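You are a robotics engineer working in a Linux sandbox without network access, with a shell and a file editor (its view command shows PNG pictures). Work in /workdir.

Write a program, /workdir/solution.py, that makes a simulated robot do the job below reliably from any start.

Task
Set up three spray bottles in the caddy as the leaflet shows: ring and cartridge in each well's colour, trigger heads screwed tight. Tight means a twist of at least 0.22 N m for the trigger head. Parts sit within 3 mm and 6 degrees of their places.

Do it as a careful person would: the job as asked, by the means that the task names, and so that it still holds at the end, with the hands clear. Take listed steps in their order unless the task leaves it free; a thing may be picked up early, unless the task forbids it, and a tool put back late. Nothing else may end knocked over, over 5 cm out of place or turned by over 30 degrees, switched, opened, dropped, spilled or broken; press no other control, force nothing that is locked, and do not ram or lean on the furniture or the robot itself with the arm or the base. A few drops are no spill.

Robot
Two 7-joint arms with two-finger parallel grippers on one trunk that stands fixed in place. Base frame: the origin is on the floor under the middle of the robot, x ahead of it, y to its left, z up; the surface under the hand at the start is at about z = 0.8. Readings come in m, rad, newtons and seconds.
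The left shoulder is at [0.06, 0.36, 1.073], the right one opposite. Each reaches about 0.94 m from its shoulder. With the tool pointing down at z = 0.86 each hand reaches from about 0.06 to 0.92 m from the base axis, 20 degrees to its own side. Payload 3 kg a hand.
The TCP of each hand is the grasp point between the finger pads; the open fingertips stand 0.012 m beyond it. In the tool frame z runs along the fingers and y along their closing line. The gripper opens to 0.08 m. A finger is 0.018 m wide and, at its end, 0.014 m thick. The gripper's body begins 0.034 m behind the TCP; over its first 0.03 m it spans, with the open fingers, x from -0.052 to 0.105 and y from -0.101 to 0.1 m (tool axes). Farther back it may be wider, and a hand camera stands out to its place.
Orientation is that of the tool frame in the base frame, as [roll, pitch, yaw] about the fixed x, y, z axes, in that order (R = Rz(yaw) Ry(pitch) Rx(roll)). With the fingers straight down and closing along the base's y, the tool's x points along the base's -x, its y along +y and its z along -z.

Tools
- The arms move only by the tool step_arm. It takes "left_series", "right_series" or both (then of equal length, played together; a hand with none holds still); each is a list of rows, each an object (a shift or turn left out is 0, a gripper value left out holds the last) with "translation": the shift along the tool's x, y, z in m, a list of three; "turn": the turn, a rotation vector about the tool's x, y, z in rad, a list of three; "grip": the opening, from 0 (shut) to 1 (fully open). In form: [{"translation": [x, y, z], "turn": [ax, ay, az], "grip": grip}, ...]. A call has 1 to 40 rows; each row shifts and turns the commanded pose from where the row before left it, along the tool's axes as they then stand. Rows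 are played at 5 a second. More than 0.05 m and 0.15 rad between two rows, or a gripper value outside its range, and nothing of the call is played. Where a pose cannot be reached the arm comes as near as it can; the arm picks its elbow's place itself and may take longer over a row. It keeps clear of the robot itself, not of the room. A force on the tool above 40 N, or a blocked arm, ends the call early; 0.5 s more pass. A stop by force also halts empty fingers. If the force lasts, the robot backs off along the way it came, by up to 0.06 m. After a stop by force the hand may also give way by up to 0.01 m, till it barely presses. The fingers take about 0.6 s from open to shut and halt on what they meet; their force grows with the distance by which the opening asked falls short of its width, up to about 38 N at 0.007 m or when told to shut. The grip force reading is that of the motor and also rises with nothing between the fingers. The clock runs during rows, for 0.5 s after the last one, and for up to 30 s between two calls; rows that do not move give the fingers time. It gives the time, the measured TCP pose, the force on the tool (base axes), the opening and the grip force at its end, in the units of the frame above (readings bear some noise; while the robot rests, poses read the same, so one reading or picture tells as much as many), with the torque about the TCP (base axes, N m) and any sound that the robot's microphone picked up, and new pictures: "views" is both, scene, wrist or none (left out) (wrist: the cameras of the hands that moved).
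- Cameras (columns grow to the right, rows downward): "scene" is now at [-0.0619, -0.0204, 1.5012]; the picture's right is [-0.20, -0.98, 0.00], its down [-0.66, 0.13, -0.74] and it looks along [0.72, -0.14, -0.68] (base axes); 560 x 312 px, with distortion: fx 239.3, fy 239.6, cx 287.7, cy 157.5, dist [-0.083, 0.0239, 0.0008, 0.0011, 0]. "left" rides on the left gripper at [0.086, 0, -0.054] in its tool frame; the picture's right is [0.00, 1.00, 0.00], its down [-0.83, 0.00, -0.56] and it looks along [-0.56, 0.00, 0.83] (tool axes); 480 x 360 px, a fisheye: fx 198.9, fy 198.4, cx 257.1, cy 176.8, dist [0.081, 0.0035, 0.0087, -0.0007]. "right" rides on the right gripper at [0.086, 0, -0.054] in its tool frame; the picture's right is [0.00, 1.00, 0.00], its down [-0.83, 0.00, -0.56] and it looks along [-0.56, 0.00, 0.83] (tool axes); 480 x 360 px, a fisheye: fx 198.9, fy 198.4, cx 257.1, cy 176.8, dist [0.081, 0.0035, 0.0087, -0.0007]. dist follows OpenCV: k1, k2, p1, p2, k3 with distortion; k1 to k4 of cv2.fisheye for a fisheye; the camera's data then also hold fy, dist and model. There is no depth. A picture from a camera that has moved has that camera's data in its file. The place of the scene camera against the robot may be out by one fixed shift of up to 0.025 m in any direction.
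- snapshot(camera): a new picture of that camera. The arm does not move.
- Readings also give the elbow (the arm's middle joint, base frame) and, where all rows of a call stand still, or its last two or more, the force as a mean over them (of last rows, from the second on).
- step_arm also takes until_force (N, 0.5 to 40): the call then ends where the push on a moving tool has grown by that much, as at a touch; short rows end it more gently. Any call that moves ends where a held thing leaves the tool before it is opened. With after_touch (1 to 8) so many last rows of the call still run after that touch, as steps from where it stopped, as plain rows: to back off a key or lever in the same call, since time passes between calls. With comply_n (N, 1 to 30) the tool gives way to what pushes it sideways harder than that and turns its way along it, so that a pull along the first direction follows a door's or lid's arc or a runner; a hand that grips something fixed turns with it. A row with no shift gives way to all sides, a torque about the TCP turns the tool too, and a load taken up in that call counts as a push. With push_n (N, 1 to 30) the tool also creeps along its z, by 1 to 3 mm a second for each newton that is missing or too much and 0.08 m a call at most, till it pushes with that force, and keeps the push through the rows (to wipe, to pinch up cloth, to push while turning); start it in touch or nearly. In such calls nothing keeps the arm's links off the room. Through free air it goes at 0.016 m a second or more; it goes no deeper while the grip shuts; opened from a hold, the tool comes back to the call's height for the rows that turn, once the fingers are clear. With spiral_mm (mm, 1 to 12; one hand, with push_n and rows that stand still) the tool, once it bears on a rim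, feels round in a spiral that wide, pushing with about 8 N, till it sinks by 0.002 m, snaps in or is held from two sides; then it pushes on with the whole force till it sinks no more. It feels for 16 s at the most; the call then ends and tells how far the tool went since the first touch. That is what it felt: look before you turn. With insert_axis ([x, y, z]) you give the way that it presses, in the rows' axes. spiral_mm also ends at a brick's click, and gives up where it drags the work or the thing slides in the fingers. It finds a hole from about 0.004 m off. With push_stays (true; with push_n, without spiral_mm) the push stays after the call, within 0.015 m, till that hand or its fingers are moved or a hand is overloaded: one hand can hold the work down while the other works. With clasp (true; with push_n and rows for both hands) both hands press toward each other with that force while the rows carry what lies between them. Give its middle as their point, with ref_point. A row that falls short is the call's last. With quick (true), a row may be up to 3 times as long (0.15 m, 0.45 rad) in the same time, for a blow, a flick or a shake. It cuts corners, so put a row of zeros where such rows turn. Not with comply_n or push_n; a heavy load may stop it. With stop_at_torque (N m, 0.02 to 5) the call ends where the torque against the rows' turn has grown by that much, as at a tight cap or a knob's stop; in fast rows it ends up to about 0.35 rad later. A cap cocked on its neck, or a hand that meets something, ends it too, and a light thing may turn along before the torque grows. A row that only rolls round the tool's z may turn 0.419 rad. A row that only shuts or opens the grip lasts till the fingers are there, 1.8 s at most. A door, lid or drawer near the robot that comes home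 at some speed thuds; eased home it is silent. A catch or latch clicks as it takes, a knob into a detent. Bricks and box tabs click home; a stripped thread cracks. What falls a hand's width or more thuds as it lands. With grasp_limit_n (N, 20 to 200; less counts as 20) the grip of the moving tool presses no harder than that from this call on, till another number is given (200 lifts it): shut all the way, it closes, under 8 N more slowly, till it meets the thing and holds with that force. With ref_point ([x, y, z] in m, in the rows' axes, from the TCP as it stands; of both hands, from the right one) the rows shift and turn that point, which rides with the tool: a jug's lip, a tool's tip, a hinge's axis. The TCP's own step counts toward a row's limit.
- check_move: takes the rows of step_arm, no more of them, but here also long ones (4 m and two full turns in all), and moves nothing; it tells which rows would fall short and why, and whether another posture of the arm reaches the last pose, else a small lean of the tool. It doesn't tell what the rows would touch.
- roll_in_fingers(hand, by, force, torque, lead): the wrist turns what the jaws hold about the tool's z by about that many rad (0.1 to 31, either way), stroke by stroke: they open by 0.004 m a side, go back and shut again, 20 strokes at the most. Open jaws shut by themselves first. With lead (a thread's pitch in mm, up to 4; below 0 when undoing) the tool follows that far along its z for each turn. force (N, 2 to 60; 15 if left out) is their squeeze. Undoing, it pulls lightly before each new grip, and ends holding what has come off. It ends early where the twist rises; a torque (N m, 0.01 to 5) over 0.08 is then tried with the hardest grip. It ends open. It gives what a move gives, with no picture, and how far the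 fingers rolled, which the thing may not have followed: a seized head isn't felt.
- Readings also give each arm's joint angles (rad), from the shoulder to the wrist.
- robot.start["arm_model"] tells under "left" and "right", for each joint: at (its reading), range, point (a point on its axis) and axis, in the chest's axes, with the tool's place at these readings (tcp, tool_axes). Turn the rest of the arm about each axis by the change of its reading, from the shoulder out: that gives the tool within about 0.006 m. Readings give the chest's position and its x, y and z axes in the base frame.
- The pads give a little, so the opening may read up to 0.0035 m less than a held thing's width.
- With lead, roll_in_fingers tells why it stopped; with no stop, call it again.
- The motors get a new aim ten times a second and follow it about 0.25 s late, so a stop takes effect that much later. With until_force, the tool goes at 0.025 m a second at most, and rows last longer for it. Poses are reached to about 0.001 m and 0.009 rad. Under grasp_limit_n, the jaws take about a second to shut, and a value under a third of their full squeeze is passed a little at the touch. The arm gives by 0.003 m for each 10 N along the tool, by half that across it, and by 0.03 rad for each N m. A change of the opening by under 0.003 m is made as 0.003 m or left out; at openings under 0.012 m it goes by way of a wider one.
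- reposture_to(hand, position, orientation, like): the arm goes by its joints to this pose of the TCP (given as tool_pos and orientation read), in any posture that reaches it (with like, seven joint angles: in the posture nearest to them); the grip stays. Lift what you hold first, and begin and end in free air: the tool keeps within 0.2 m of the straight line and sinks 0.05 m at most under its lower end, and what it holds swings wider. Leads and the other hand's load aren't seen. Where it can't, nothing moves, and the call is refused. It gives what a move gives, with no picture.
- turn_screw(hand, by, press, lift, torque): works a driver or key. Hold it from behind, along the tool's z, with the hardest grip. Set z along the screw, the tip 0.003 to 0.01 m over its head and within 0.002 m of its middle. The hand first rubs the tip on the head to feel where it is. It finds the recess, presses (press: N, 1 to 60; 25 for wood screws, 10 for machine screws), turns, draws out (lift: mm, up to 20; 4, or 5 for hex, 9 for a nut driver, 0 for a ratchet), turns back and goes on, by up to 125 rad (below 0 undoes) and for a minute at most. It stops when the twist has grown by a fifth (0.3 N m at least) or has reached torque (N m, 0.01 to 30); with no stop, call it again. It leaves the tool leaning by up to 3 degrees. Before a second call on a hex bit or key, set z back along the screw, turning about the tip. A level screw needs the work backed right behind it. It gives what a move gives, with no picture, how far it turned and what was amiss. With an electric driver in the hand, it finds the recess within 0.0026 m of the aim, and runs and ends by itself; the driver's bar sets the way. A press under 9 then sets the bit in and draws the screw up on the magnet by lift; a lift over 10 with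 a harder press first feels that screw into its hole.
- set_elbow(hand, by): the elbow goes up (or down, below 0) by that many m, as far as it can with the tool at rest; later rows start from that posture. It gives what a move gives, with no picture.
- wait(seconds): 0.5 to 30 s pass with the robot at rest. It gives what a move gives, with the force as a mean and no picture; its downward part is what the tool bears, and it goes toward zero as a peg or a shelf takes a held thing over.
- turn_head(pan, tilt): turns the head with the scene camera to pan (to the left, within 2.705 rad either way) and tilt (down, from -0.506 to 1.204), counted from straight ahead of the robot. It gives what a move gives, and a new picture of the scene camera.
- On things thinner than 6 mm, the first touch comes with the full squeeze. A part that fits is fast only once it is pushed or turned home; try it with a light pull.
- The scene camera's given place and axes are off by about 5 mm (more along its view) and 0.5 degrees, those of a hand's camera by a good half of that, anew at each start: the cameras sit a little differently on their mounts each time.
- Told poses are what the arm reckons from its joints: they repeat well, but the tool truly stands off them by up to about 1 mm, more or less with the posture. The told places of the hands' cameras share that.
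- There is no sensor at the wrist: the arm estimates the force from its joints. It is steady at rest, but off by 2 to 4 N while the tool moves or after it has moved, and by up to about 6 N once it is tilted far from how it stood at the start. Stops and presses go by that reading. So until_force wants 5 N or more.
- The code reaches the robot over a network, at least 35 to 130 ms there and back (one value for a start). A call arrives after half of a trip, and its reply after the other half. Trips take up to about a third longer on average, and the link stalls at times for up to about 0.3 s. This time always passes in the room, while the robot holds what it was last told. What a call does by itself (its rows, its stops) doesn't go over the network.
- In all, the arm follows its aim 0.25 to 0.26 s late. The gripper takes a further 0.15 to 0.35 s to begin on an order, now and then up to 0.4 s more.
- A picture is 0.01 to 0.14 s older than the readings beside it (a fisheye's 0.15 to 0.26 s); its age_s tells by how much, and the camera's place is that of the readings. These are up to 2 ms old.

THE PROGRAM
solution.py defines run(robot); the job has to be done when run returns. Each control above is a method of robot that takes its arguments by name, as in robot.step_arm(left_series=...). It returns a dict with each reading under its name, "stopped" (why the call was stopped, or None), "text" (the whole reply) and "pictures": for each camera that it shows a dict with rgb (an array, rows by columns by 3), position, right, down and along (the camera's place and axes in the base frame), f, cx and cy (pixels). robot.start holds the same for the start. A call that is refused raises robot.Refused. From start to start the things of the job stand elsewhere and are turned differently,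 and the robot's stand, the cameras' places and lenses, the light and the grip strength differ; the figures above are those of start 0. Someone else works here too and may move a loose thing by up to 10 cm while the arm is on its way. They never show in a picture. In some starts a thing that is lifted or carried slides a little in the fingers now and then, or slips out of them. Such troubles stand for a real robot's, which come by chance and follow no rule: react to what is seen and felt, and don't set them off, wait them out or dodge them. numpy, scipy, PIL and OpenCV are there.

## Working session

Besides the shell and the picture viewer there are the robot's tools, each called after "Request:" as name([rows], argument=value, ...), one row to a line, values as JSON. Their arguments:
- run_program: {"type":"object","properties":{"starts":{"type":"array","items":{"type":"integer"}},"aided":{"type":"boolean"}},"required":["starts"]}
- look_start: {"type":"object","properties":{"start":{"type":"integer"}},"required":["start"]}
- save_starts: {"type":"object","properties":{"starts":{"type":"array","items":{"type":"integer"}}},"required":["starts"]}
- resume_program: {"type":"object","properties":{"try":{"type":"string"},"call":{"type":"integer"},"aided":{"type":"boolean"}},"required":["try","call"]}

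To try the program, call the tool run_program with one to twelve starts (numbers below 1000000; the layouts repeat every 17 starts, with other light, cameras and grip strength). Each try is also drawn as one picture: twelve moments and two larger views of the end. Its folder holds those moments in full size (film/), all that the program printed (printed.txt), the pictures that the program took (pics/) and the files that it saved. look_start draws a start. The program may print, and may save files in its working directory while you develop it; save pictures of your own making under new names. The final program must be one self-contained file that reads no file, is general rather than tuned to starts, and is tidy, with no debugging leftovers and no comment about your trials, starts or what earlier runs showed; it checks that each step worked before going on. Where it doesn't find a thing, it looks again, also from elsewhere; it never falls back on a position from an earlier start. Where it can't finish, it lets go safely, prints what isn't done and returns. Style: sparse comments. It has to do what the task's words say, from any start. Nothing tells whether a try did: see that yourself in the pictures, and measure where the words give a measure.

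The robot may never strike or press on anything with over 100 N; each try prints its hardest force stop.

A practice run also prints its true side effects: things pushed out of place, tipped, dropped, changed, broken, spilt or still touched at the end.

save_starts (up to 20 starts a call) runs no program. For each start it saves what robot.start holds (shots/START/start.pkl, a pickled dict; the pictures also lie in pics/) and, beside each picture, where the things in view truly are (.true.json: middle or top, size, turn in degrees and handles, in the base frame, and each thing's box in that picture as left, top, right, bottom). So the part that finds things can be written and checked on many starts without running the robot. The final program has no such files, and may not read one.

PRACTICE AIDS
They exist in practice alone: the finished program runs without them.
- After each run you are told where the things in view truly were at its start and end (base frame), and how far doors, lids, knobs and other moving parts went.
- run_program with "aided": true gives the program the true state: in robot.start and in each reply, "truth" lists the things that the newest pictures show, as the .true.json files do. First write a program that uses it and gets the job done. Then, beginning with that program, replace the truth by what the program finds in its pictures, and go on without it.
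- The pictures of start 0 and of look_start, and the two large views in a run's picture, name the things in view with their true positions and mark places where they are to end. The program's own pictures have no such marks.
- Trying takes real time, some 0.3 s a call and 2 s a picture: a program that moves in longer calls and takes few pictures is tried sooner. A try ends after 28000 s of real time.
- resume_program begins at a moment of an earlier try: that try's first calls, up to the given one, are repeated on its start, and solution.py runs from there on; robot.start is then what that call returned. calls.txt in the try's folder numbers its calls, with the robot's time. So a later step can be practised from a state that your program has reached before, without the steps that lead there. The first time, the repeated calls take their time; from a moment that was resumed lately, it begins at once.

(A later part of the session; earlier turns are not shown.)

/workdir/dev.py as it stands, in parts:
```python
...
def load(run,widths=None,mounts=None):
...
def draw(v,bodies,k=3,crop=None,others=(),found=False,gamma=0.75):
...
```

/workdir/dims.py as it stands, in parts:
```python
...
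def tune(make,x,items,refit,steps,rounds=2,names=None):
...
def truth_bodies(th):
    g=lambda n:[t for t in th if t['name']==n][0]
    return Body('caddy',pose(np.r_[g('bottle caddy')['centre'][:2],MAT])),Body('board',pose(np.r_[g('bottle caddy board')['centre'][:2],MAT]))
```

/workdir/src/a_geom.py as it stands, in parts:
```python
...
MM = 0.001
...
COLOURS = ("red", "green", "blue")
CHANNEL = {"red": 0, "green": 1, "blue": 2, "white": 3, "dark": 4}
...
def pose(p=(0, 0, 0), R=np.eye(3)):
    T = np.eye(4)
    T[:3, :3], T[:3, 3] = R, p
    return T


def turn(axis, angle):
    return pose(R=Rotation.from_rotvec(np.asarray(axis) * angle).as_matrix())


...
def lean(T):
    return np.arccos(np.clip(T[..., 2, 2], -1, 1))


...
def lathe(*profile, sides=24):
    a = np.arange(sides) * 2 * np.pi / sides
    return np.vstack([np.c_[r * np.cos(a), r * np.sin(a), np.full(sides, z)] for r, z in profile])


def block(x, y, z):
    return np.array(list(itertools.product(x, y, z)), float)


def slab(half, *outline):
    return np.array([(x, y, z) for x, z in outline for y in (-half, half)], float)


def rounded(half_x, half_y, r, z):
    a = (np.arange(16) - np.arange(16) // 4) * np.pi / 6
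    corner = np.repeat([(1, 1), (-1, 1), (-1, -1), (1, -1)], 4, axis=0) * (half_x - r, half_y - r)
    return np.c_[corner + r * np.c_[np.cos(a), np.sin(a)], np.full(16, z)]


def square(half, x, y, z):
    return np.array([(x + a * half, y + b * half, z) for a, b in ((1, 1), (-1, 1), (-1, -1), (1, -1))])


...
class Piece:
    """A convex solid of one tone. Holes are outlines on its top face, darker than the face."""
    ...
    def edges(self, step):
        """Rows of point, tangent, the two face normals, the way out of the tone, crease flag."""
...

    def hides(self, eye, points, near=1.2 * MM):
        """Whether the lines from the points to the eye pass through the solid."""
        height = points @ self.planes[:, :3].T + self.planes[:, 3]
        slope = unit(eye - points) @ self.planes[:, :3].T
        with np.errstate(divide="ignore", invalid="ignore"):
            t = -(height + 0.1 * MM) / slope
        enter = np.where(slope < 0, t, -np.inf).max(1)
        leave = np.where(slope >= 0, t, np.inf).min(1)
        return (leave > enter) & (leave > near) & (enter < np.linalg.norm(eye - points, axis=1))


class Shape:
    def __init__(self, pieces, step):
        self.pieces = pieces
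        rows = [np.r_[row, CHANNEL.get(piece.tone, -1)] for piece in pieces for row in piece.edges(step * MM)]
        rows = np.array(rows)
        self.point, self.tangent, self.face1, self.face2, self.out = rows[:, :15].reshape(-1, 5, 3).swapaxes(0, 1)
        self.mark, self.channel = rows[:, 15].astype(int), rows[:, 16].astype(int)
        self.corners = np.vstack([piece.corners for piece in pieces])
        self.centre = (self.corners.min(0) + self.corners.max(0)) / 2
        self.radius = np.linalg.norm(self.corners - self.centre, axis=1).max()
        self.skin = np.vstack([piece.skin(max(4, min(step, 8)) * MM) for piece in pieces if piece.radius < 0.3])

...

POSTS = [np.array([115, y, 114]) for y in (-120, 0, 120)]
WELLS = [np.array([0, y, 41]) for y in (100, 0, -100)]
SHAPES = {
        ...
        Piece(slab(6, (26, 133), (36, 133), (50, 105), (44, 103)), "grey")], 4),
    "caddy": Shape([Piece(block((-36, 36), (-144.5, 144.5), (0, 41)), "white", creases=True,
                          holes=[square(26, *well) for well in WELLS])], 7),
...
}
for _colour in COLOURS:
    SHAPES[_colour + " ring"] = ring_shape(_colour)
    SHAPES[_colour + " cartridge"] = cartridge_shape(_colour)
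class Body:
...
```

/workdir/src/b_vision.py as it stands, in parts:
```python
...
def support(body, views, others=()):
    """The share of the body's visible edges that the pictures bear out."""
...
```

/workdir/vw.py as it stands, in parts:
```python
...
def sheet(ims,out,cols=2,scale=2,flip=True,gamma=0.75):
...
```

View /workdir/v/a.png

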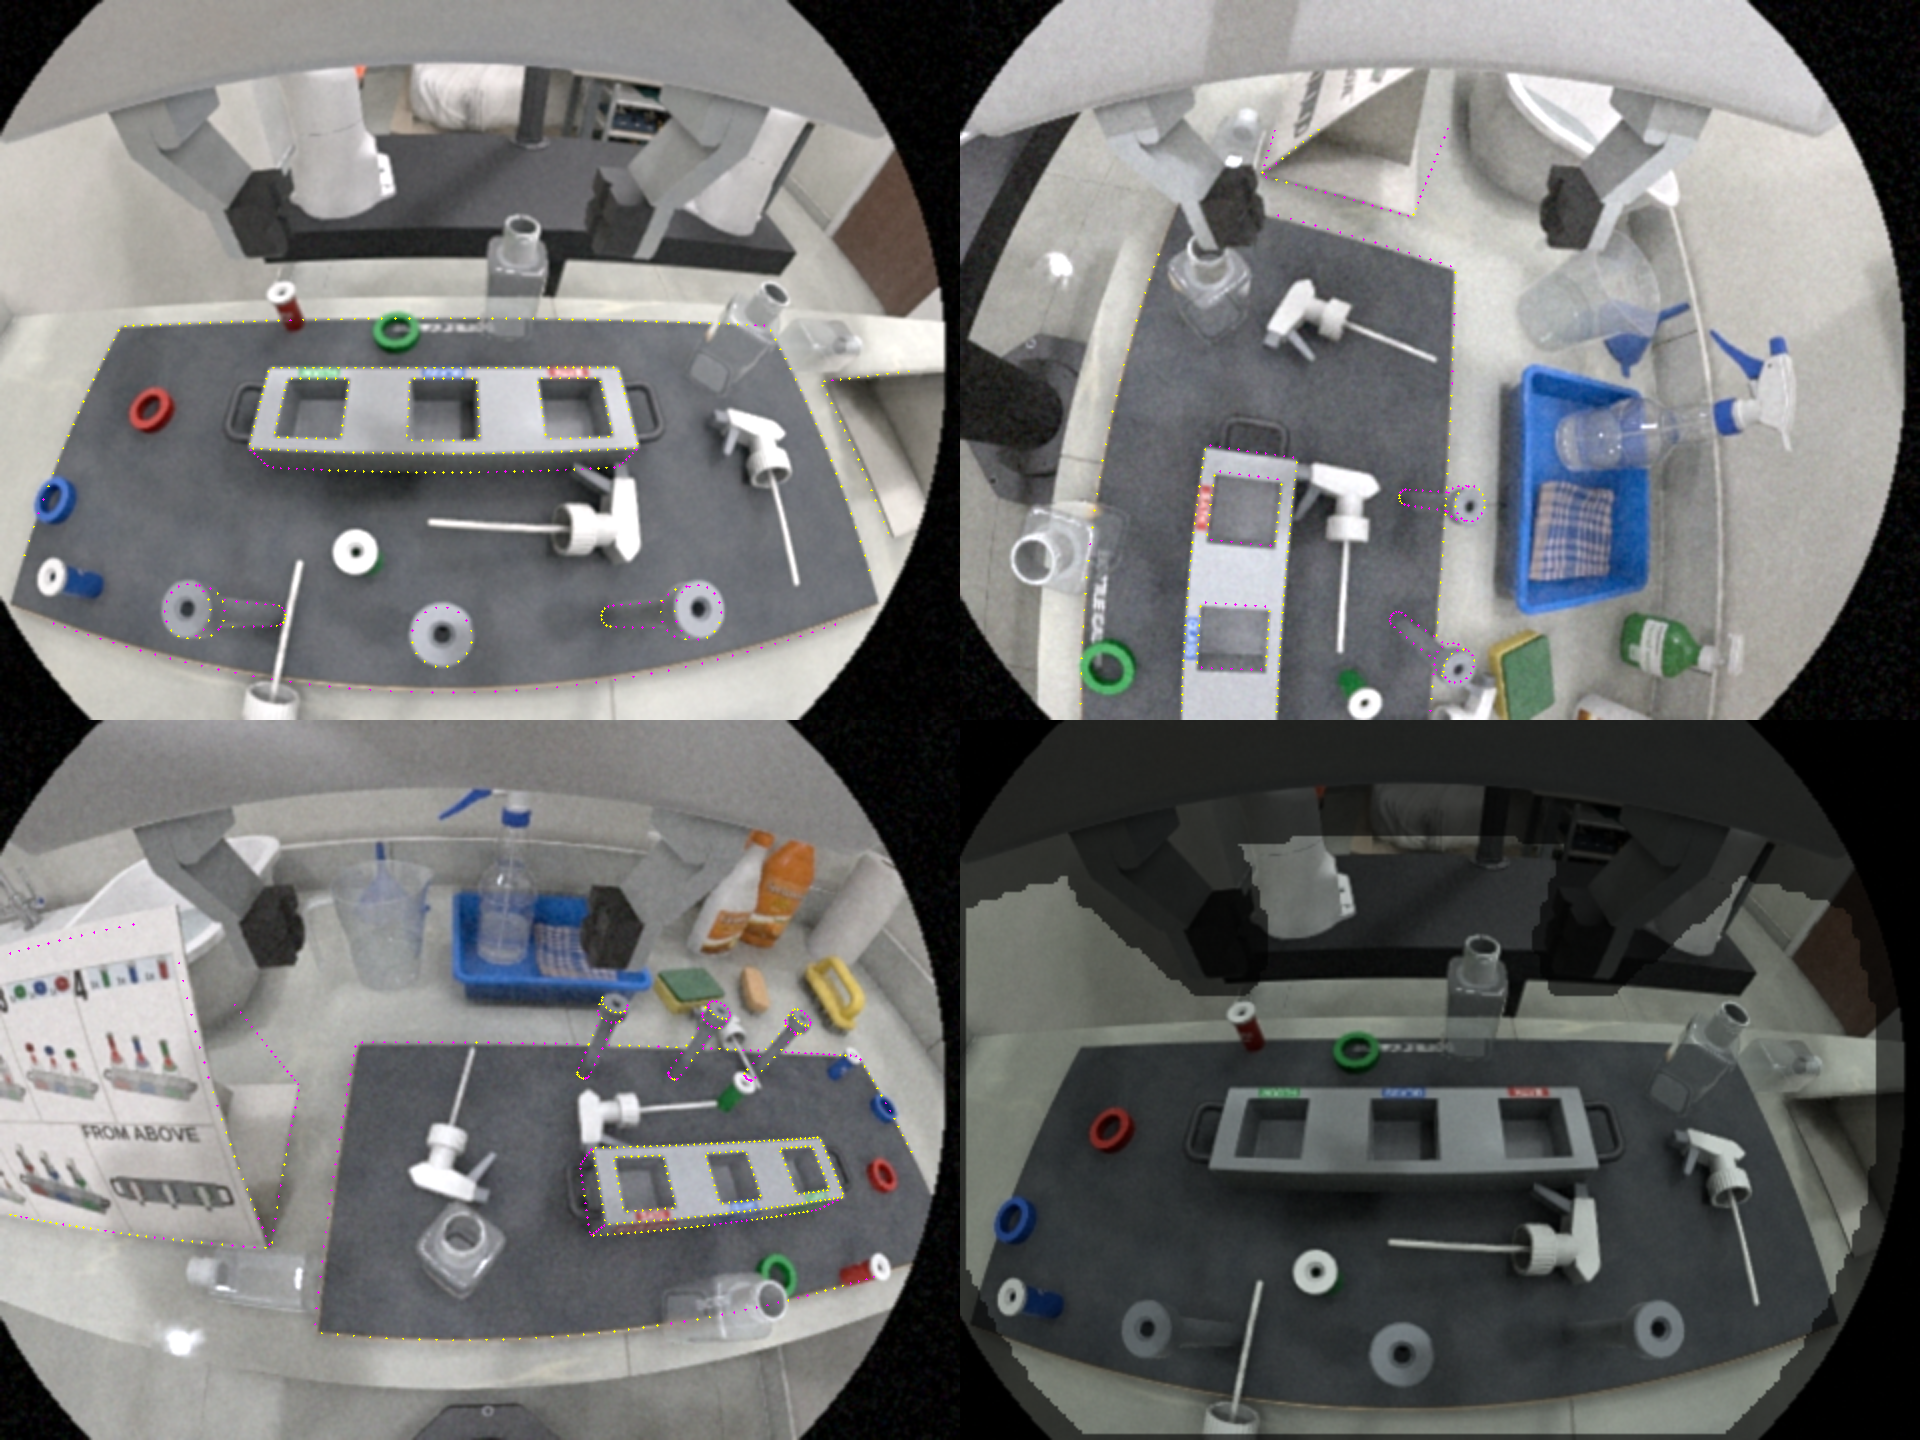

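```bash
cd /workdir; python3 - <<'EOF'
s=open('src/a_geom.py').read()
a=s.index('    "caddy": Shape('); b=s.index('}\nfor _colour')
s=s[:a]+'''    "caddy": Shape([Piece(block((-36, 36), (-145, 145), (0, 40.8)), "white", creases=True,
                          holes=[square(26, *well) for well in WELLS])], 7),
    "board": Shape([Piece(block((-158.4, 158.4), (-389.4, 389.4), (-0.5, 0)), "dark")]
                   + [piece for post in POSTS for piece in post_pieces(post * (1, 1, 0))], 14),
    "leaflet": Shape([Piece(slab(208, (-96, 2), (51, 2), (55, 267)), "grey", creases=True),
                      Piece(block((-96, 98), (-208, 208), (0, 2)), "grey")], 12),
'''+s[b:]
s=s.replace('''POSTS = [np.array([115, y, 114]) for y in (-120, 0, 120)]
WELLS = [np.array([0, y, 41]) for y in (100, 0, -100)]''','''def post_pieces(foot):
    return [Piece(lathe((7.7, 0), (7.7, 103), sides=16) + foot, "grey"),
            Piece(lathe((14, 103), (14, 114.5), sides=16) + foot, "grey", creases=True,
                  holes=[lathe((3.9, 114.5), sides=12) + foot])]


POSTS = [np.array([115, y, 114.5]) for y in (-120, 0, 120)]
WELLS = [np.array([0, y, 40.8]) for y in (100, 0, -100)]''')
open('src/a_geom.py','w').write(s)
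EOF
cat > t3.py <<'EOF'
from dims import *
V,M,th=load('004_start14'); c,b=truth_bodies(th)
print([(i,v.hand[0],v.tag) for i,v in enumerate(V)])
fit([c,b],V,FLAT,COARSE,mounts=list(M.values())); print(M,c.T[:3,3],b.T[:3,3])
for t in th:
    if t['name']!='bottle caddy': print(t['name'],t['centre'],t.get('yaw'),t.get('tilt'),t.get('size'))
EOF
python3 t3.py | cut -c1-700
```

```text
[(0, 'r', 'caddy'), (1, 'r', 'caddy'), (2, 'r', 'caddy'), (3, 'r', 'caddy'), (4, 'r', 'caddy'), (5, 'r', 'caddy'), (6, 'r', 'caddy'), (7, 'r', 'bottle'), (8, 'r', 'bottle'), (9, 'r', 'bottle'), (10, 'r', 'bottle'), (11, 'r', 'cart'), (12, 'r', 'cart'), (13, 'r', 'cart'), (14, 'r', 'ring'), (15, 'r', 'ring'), (16, 'r', 'ring'), (17, 'l', 'head'), (18, 'l', 'head'), (19, 'l', 'head'), (20, 'l', 'head'), (21, 'l', 'head'), (22, 'l', 'head'), (23, 'l', 'lying'), (24, 'l', 'lying'), (25, 'r', 'hand'), (26, 'r', 'hand'), (27, 'r', 'hand'), (28, 'r', 'hand'), (29, 'r', 'hand'), (30, 'r', 'hand')]
{'left': array([-0.0022, -0.0033, -0.0025, -0.0052,  0.0072, -0.0057]), 'right': array([-0.0014,  0.0017,  0.0016, -0.0021,  0.003 ,  0.0011])} [ 0.535  -0.1793  0.8119] [ 0.5703 -0.1799  0.8118]
square bottle [0.416, -0.118, 0.87] 83.0 0 [0.05, 0.05, 0.116]
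red code ring [0.526, -0.458, 0.818] 45.0 0 [0.044, 0.044, 0.013]
red refill cartridge [0.419, -0.332, 0.836] 67.0 0 [0.027, 0.027, 0.049]
square bottle [0.452, 0.271, 0.825] -179.0 90 [0.05, 0.05, 0.116]
blue code ring [0.626, -0.541, 0.818] 53.0 0 [0.044, 0.044, 0.013]
blue refill cartridge [0.69, -0.468, 0.836] -82.0 0 [0.027, 0.027, 0.049]
square bottle [0.478, 0.089, 0.87] -39.0 0 [0.05, 0.05, 0.116]
green code ring [0.436, -0.225, 0.818] 171.0 0 [0.044, 0.044, 0.013]
green refill cartridge [0.641, -0.234, 0.836] 0.0 0 [0.027, 0.027, 0.049]
trigger head [0.724, -0.276, 0.824] -13.0 101 [0.036, 0.076, 0.156]
trigger head [0.611, 0.08, 0.836] 161.0 101 [0.036, 0.076, 0.156]
trigger head [0.609, -0.113, 0.836] 84.0 101 [0.036, 0.076, 0.156]
bottle caddy board [0.57, -0.18, 0.863] -90.0 0 [0.78, 0.32, 0.126]
bottle caddy leaflet [0.572, 0.481, 0.933] -88.0 0 [0.42, 0.193, 0.265]
sponge [0.841, -0.261, 0.816] None None None
nail brush [0.85, -0.39, 0.817] -20.0 0 [0.095, 0.036, 0.034]
scrubbing brush [0.857, -0.57, 0.842] -10.0 0 [0.163, 0.063, 0.084]
measuring jug [0.875, 0.2, 0.872] 110.0 0 [0.173, 0.12, 0.145]
blue-topped spray bottle [0.921, 0.019, 0.911] -97.0 0 [0.079, 0.079, 0.214]
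blue trigger [0.928, 0.073, 1.032] None None None
spray head [0.921, 0.022, 0.945] -97.0 0 [0.085, 0.034, 0.263]
blue nozzle [0.928, 0.073, 1.068] None None None
```

```bash
cd /workdir; cat >> dims.py <<'EOF'
def from_truth(t):
    n=t['name']; yaw=t['yaw']*DEG; tilt=t['tilt']*DEG
    name={'square bottle':'bottle','trigger head':'head'}.get(n) or n.split()[0]+' '+n.split()[-1]
    out=[]
    spins={'head':(-90,90),'bottle':(0,30,60) if tilt else (0,)}.get(name,(0,))
    for s in spins:
        R=turn(Z,yaw)@turn(Y,tilt)@turn(Z,s*DEG)
        out.append(Body(name,pose(t['centre'])@R@pose(-SHAPES[name].centre)))
    return out
def near(V,p,d): return [v for v in V if np.linalg.norm(v.T[:3,3]-p)<d]
EOF
cat > t3.py <<'EOF'
from dims import *
V,M,th=load('004_start14'); c,b=truth_bodies(th)
fit([c,b],V,FLAT,COARSE,mounts=list(M.values()))
B=[]
for t in th[:12]:
    L=from_truth(t); U=near(V[:25],t['centre'],.25)
    for x in L: fit([x],U,FREE if t['tilt'] else FLAT,others=[c,b]); x.score=support(x,U,[c,b]); x.views=U
    x=max(L,key=lambda x:x.score); B.append(x); print(x.name,len(U),round(x.score,2),np.round((x.centre-t['centre'])*1000,1),round(lean(x.T)/DEG))
ims=[]
for k,idx in ((10,(17,18,19,20,21,22)),(6,(7,8,9,10)),(3,(23,24))):
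    for i in idx:
        x=B[k] if k!=6 else min((B[0],B[6]),key=lambda x:np.linalg.norm(x.centre-V[i].T[:3,3]))
        r=np.linalg.norm(x.centre-V[i].T[:3,3]); rad=(16 if k==10 else 13)/r
        ims.append(draw(V[i],[x],230/rad,(x.centre+(x.T[:3,2]*.03 if k==10 else 0),rad)))
sheet(ims,'v/a.png',4,1,gamma=1)
EOF
python3 t3.py | cut -c1-700
```

```text
bottle 10 0.48 [-0.1  1.2  0.1] 0
red ring 5 0.23 [ 0.1 -0.3  0. ] 0
red cartridge 9 0.44 [0.4 1.3 0.1] 0
bottle 2 0.23 [-2.1 -7.4  0.1] 98
blue ring 2 0.33 [-0.8  1.   0. ] 0
blue cartridge 2 0.8 [ 3.4 -1.7  0. ] 0
bottle 6 0.43 [ 0.  -0.7  0.1] 0
green ring 7 0.32 [0.1 1.  0. ] 0
green cartridge 2 0.73 [ 1.1  0.4 -0. ] 0
head 0 0.0 [0. 0. 0.] 101
head 6 0.48 [ 0.1 -3.1 -0.1] 102
head 3 0.5 [-2.2 -0.9  3.2] 99
```

View /workdir/v/a.png

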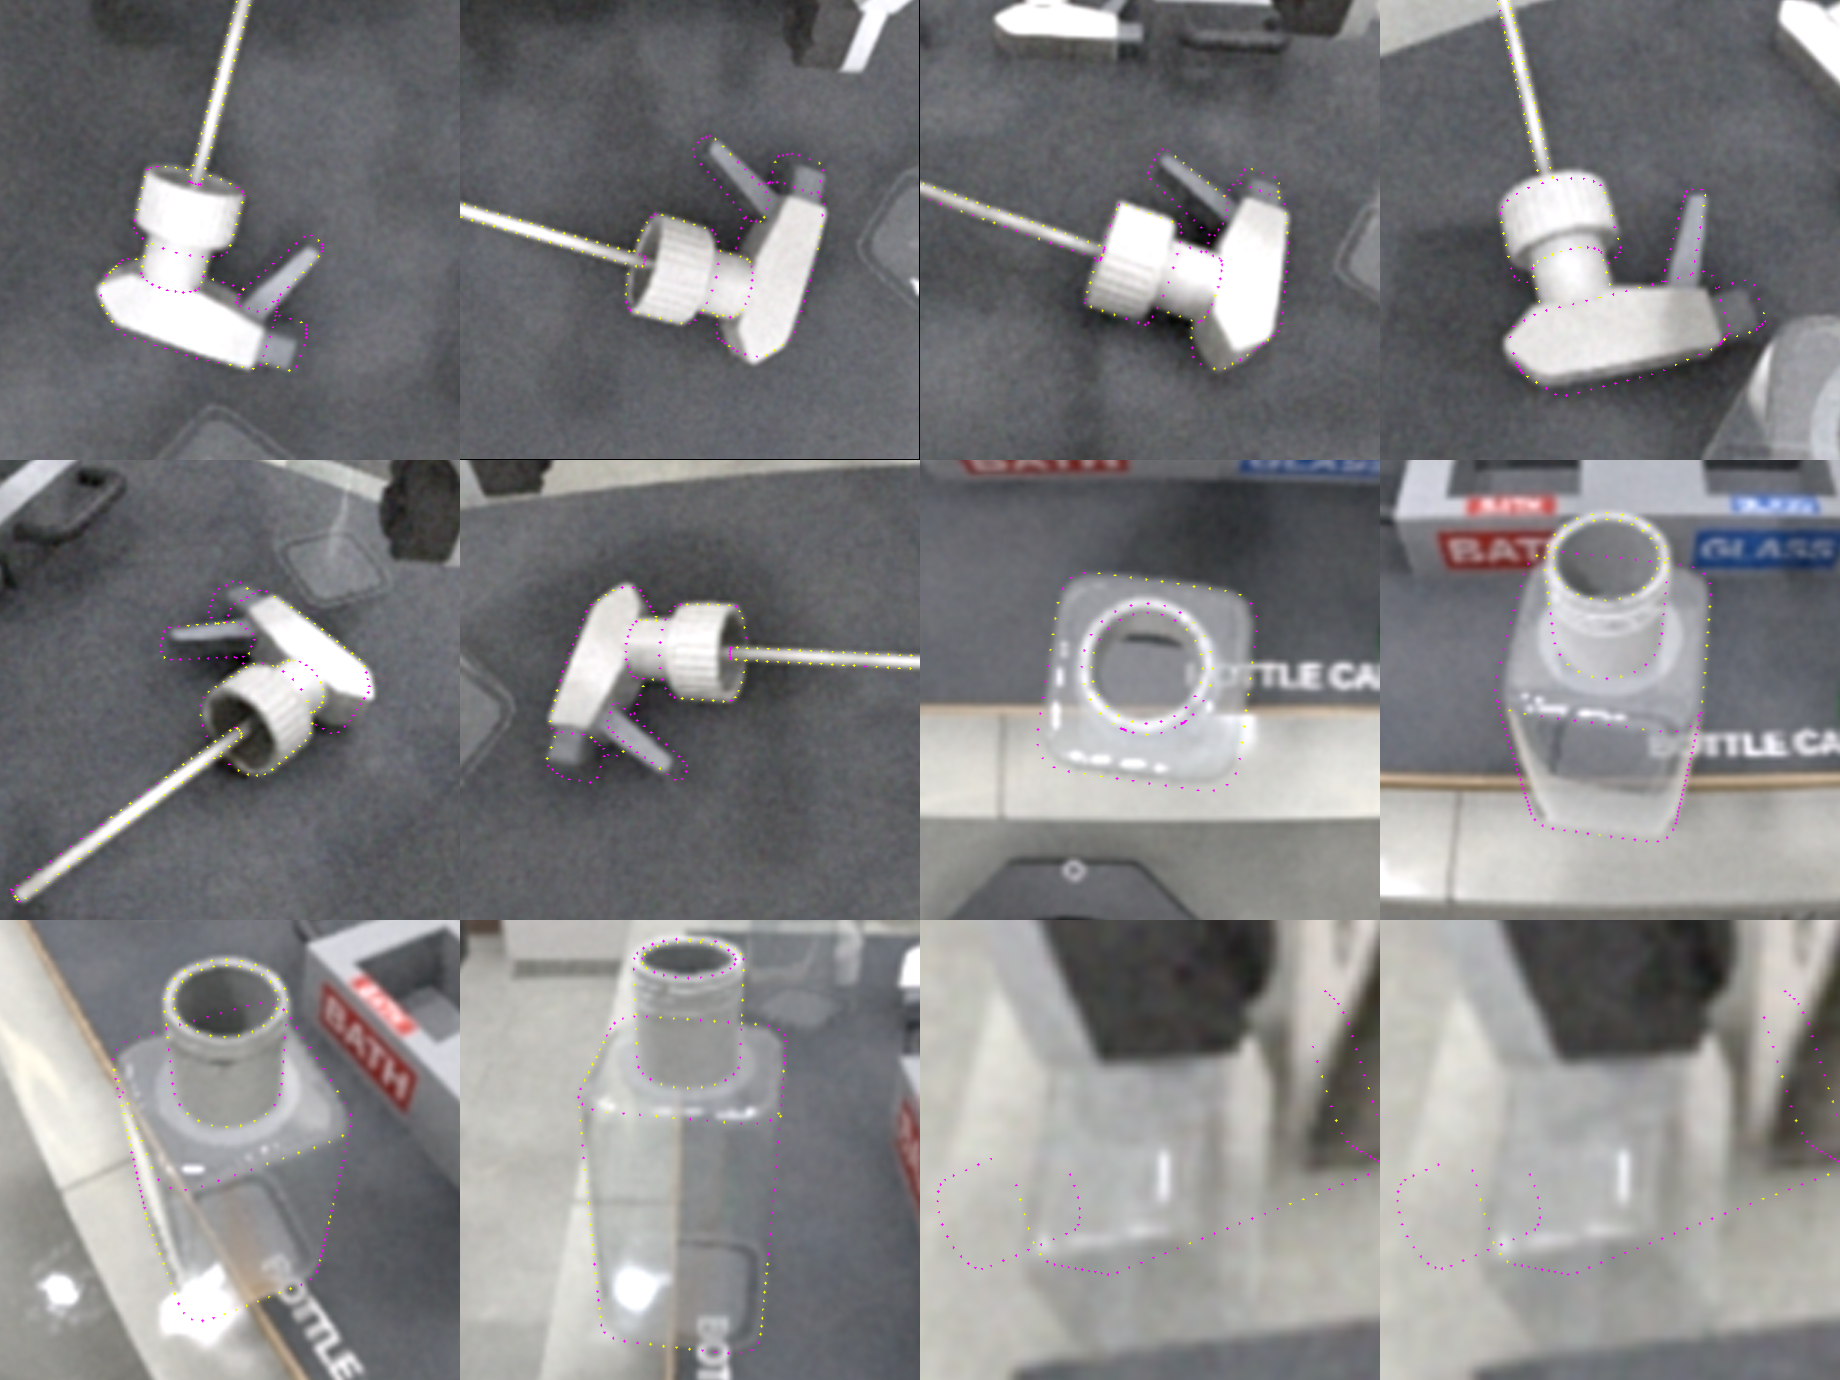

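```bash
cd /workdir; python3 - <<'EOF'
s=open('src/a_geom.py').read()
old=s[s.index("        rows = [np.r_[row, CHANNEL"):s.index("        self.point, self.tangent")]
s=s.replace(old,'''        rows = []
        for piece in pieces:
            own = np.array([np.r_[row, CHANNEL.get(piece.tone, -1)] for row in piece.edges(step * MM)])
            for other in pieces:
                if other is not piece and other.tone == piece.tone:
                    own = own[other.depth(own[:, :3]) < -0.3 * MM]
            rows.append(own)
        rows = np.vstack(rows)
''')
s=s.replace('''    def hides(self, eye, points, near''','''    def depth(self, points):
        return -(points @ self.planes[:, :3].T + self.planes[:, 3]).max(-1)

    def hides(self, eye, points, near''')
open('src/a_geom.py','w').write(s)
EOF
cat > t4.py <<'EOF'
from dims import *
which=sys.argv[1]
items={'head':[],'bottle':[],'ring':[],'cartridge':[]}
for run in ('004_start14',9,0,13):
    V,M,th=load(run); c,b=truth_bodies(th); V=V[:25]
    fit([c,b],V,FLAT,COARSE,mounts=list(M.values()))
    for t in th:
        if not any(k in t['name'] for k in ('square bottle','trigger head','code ring','cartridge')): continue
        if t['tilt'] not in (0,101) or t['centre'][2]<.8175 or t['centre'][2]==.824: continue
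        L=from_truth(t)
        if L[0].kind not in which: continue
        U=near(V,t['centre'],.25 if run=='004_start14' else .36)
        if len(U)<3: continue
        for x in L: fit([x],U,FREE if t['tilt'] else FLAT,others=[c,b]); x.score=support(x,U,[c,b])
        x=max(L,key=lambda x:x.score); items[x.kind].append((x,U,[]))
def refit(k,sl):
    def f():
        for x,U,o in items[k]: fit([x],U,sl,FINE)
    return f
if 'head' in which:
    mk=lambda rt,rc,c0,c1,rn,h,x0,za,zb,x1,zt,xf,zf1,zf0,x2,zs,x3,xn,hn,n0,n1,ht,t0,t1,tx,tz,tw:Shape([Piece(lathe((rt,0),(rt,c0),sides=12),"white"),Piece(lathe((rc,c0),(rc,c1)),"white"),Piece(lathe((rn,c1),(rn,zs+1)),"white"),
        Piece(slab(h,(x0,za),(x0,zb),(x1,zt),(xf,zf1),(xf,zf0),(x2,zs),(x3,zs)),"white"),Piece(block((xf,xn),(-hn,hn),(n0,n1)),"grey"),Piece(slab(ht,(t0,zf0),(t1,zf0),(tx+tw*.42,tz+tw*.27),(tx-tw*.42,tz-tw*.27)),"grey")],4)
    x=tune(mk,[2.25,18,95,116,11.5,11,-23,140,145,-11,156,41,152,137,10,132,-12,51,6,139,151,6,27,35,47,105,4],items['head'],refit('head',FREE),[.2,.4,.7,.7,.5,.6,1,1.5,1.5,2,.7,1,.8,1,3,1,2,1,.7,.8,.8,1,1.2,1.2,1,1.2,1],3)
    for b,U,o in items['head']: print(np.round(b.T[2,:3],3),round(b.T[2,3],4),round(support(b,U),2))
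else:
    mk=lambda h,r,bv,H,rn,rt,ri,zt,rd:Shape([Piece(np.vstack([rounded(h-bv,h-bv,r-bv,0),rounded(h,h,r,bv),rounded(h,h,r,H-bv),rounded(h-bv,h-bv,r-bv,H)]),"glass",clear=True),Piece(lathe((rd,H),(rd,H+.5)),"white"),
        Piece(lathe((rn,H),(rn,104)),"white"),Piece(lathe((rt,104),(rt,zt)),"white",holes=[lathe((ri,zt))])],4)
    tune(mk,[24.5,7,2,86,12.7,13.5,11.5,116,18],items['bottle'],refit('bottle',FLAT),[.4,1,.5,1,.4,.3,.3,.6,.5],3)
    rs=[i for i in items['ring']]
    for col in COLOURS:
        mk=lambda r,z0,z1,r2,z2,ri:Shape([Piece(lathe((r,z0),(r,z1),(r2,z2)),col,holes=[lathe((ri,z2))])],4)
        items['x']=[i for i in rs if col in i[0].name]; tune(mk,[22,0,10,17,13,14.2],items['x'],refit('x',FLAT),[.4,1,1,1.5,.7,.4],2)
    for col in COLOURS:
        mk=lambda r,z0,z1,r2,z2,ri:Shape([Piece(lathe((r,z0),(r,z1)),col),Piece(lathe((r2,z1),(r2,z2)),"white",holes=[lathe((ri,z2),sides=12)])],3)
        items['x']=[i for i in items['cartridge'] if col in i[0].name]; tune(mk,[10.8,0,44.5,13.5,49,3.5],items['x'],refit('x',FLAT),[.3,1,.8,.3,.6,.4],2)
EOF
export OMP_NUM_THREADS=1; (python3 t4.py head > /tmp/h.txt 2>&1 &) ; time python3 t4.py bottle,ring,cartridge; sleep 100; cat /tmp/h.txt
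```

```text
[ 24.56   7.63   1.83  86.17  13.5   13.72  11.41 116.24  18.01] 0.6748
[ 24.57   7.96   1.76  86.31  13.63  13.82  11.39 116.27  17.99] 0.6802
[ 24.57   8.22   1.75  86.41  13.72  13.85  11.4  116.29  17.98] 0.6812
[21.65 -0.05 12.   20.   12.73 13.95] 0.3471
[21.86  0.26 13.33 22.   11.8  13.42] 0.4985
[21.94  2.   12.   20.   14.4  14.44] 0.4614
[22.02  2.92 13.33 22.   14.69 14.54] 0.5169
[21.95 -0.87 11.27 20.   13.02 14.18] 0.6771
[21.85 -1.53 12.61 18.   12.08 14.13] 0.6839
[10.2   0.32 45.37 14.1  49.06  3.3 ] 0.6293
[10.15  0.55 46.44 14.24 49.01  3.08] 0.6522
[10.2   1.14 46.1  13.64 47.8   2.7 ] 0.7386
[10.19  2.48 45.88 14.04 47.6   2.91] 0.7524
[10.2   2.   46.1  13.76 48.15  3.1 ] 0.7282
[10.6   3.33 46.4  13.94 48.26  3.07] 0.7657
[  1.85  18.01  94.56 114.6   11.53  10.49 -23.87 139.78 144.44 -10.72 154.6   39.   153.6  137.2   10.21 131.72 -12.96  50.82   6.56 140.6  152.13   6.17  25.88  36.2   47.05 105.85   4.26] 0.7175
[  1.9   17.86  94.58 113.67  11.49  10.39 -23.69 140.25 145.23 -10.17 153.67  37.67 154.67 137.66  14.21 131.91 -12.59  50.56   6.3  141.67 152.7    5.77  25.    36.13  47.03 106.52   4.44] 0.7653
[  1.9   17.89  94.56 112.97  11.45  10.37 -23.73 140.03 145.39  -9.95 153.23  37.43 154.89 137.75  11.21 131.93 -12.94  50.72   6.42 142.07 153.08   4.77  24.72  36.21  46.98 106.92   4.68] 0.796
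[ 0.024  0.981 -0.193] 0.851 0.73
[ 0.063  0.982 -0.176] 0.8507 0.71
[-0.019  0.979 -0.201] 0.8533 0.78
real	1m48.840s
user	1m47.279s
sys	0m0.712s
```

```bash
cd /workdir; ls; ls src ex runs
```

```text
dev.py
dims.py
ex
pics
runs
shots
solution.py
src
start0
t1.py
t2.py
t3.py
t4.py
tr.py
v
vw.py
ex:
base0.py
cam.py
e1.py
e10.py
e11.py
e12.py
e13.py
e14.py
e2.py
e3.py
e4.py
e5.py
e6.py
e7.py
e8.py
e9.py
hl.py
k1.py
kin0.py
m1.py
m2.py
m3.py
m4.py
m5.py

runs:
002_start7
003_start0
004_start14
005_start14
006_start14
007_start14
008_start14
009_start14
010_start14
011_start14
012_start14
013_start14
014_start14
015_start14
016_start14
017_start14
018_start0
018_start1
018_start14
018_start7
019_start10
019_start11
019_start12
019_start13
019_start15
019_start16
019_start2
019_start3
019_start5
019_start6
019_start8
019_start9

src:
a_geom.py
b_vision.py
```

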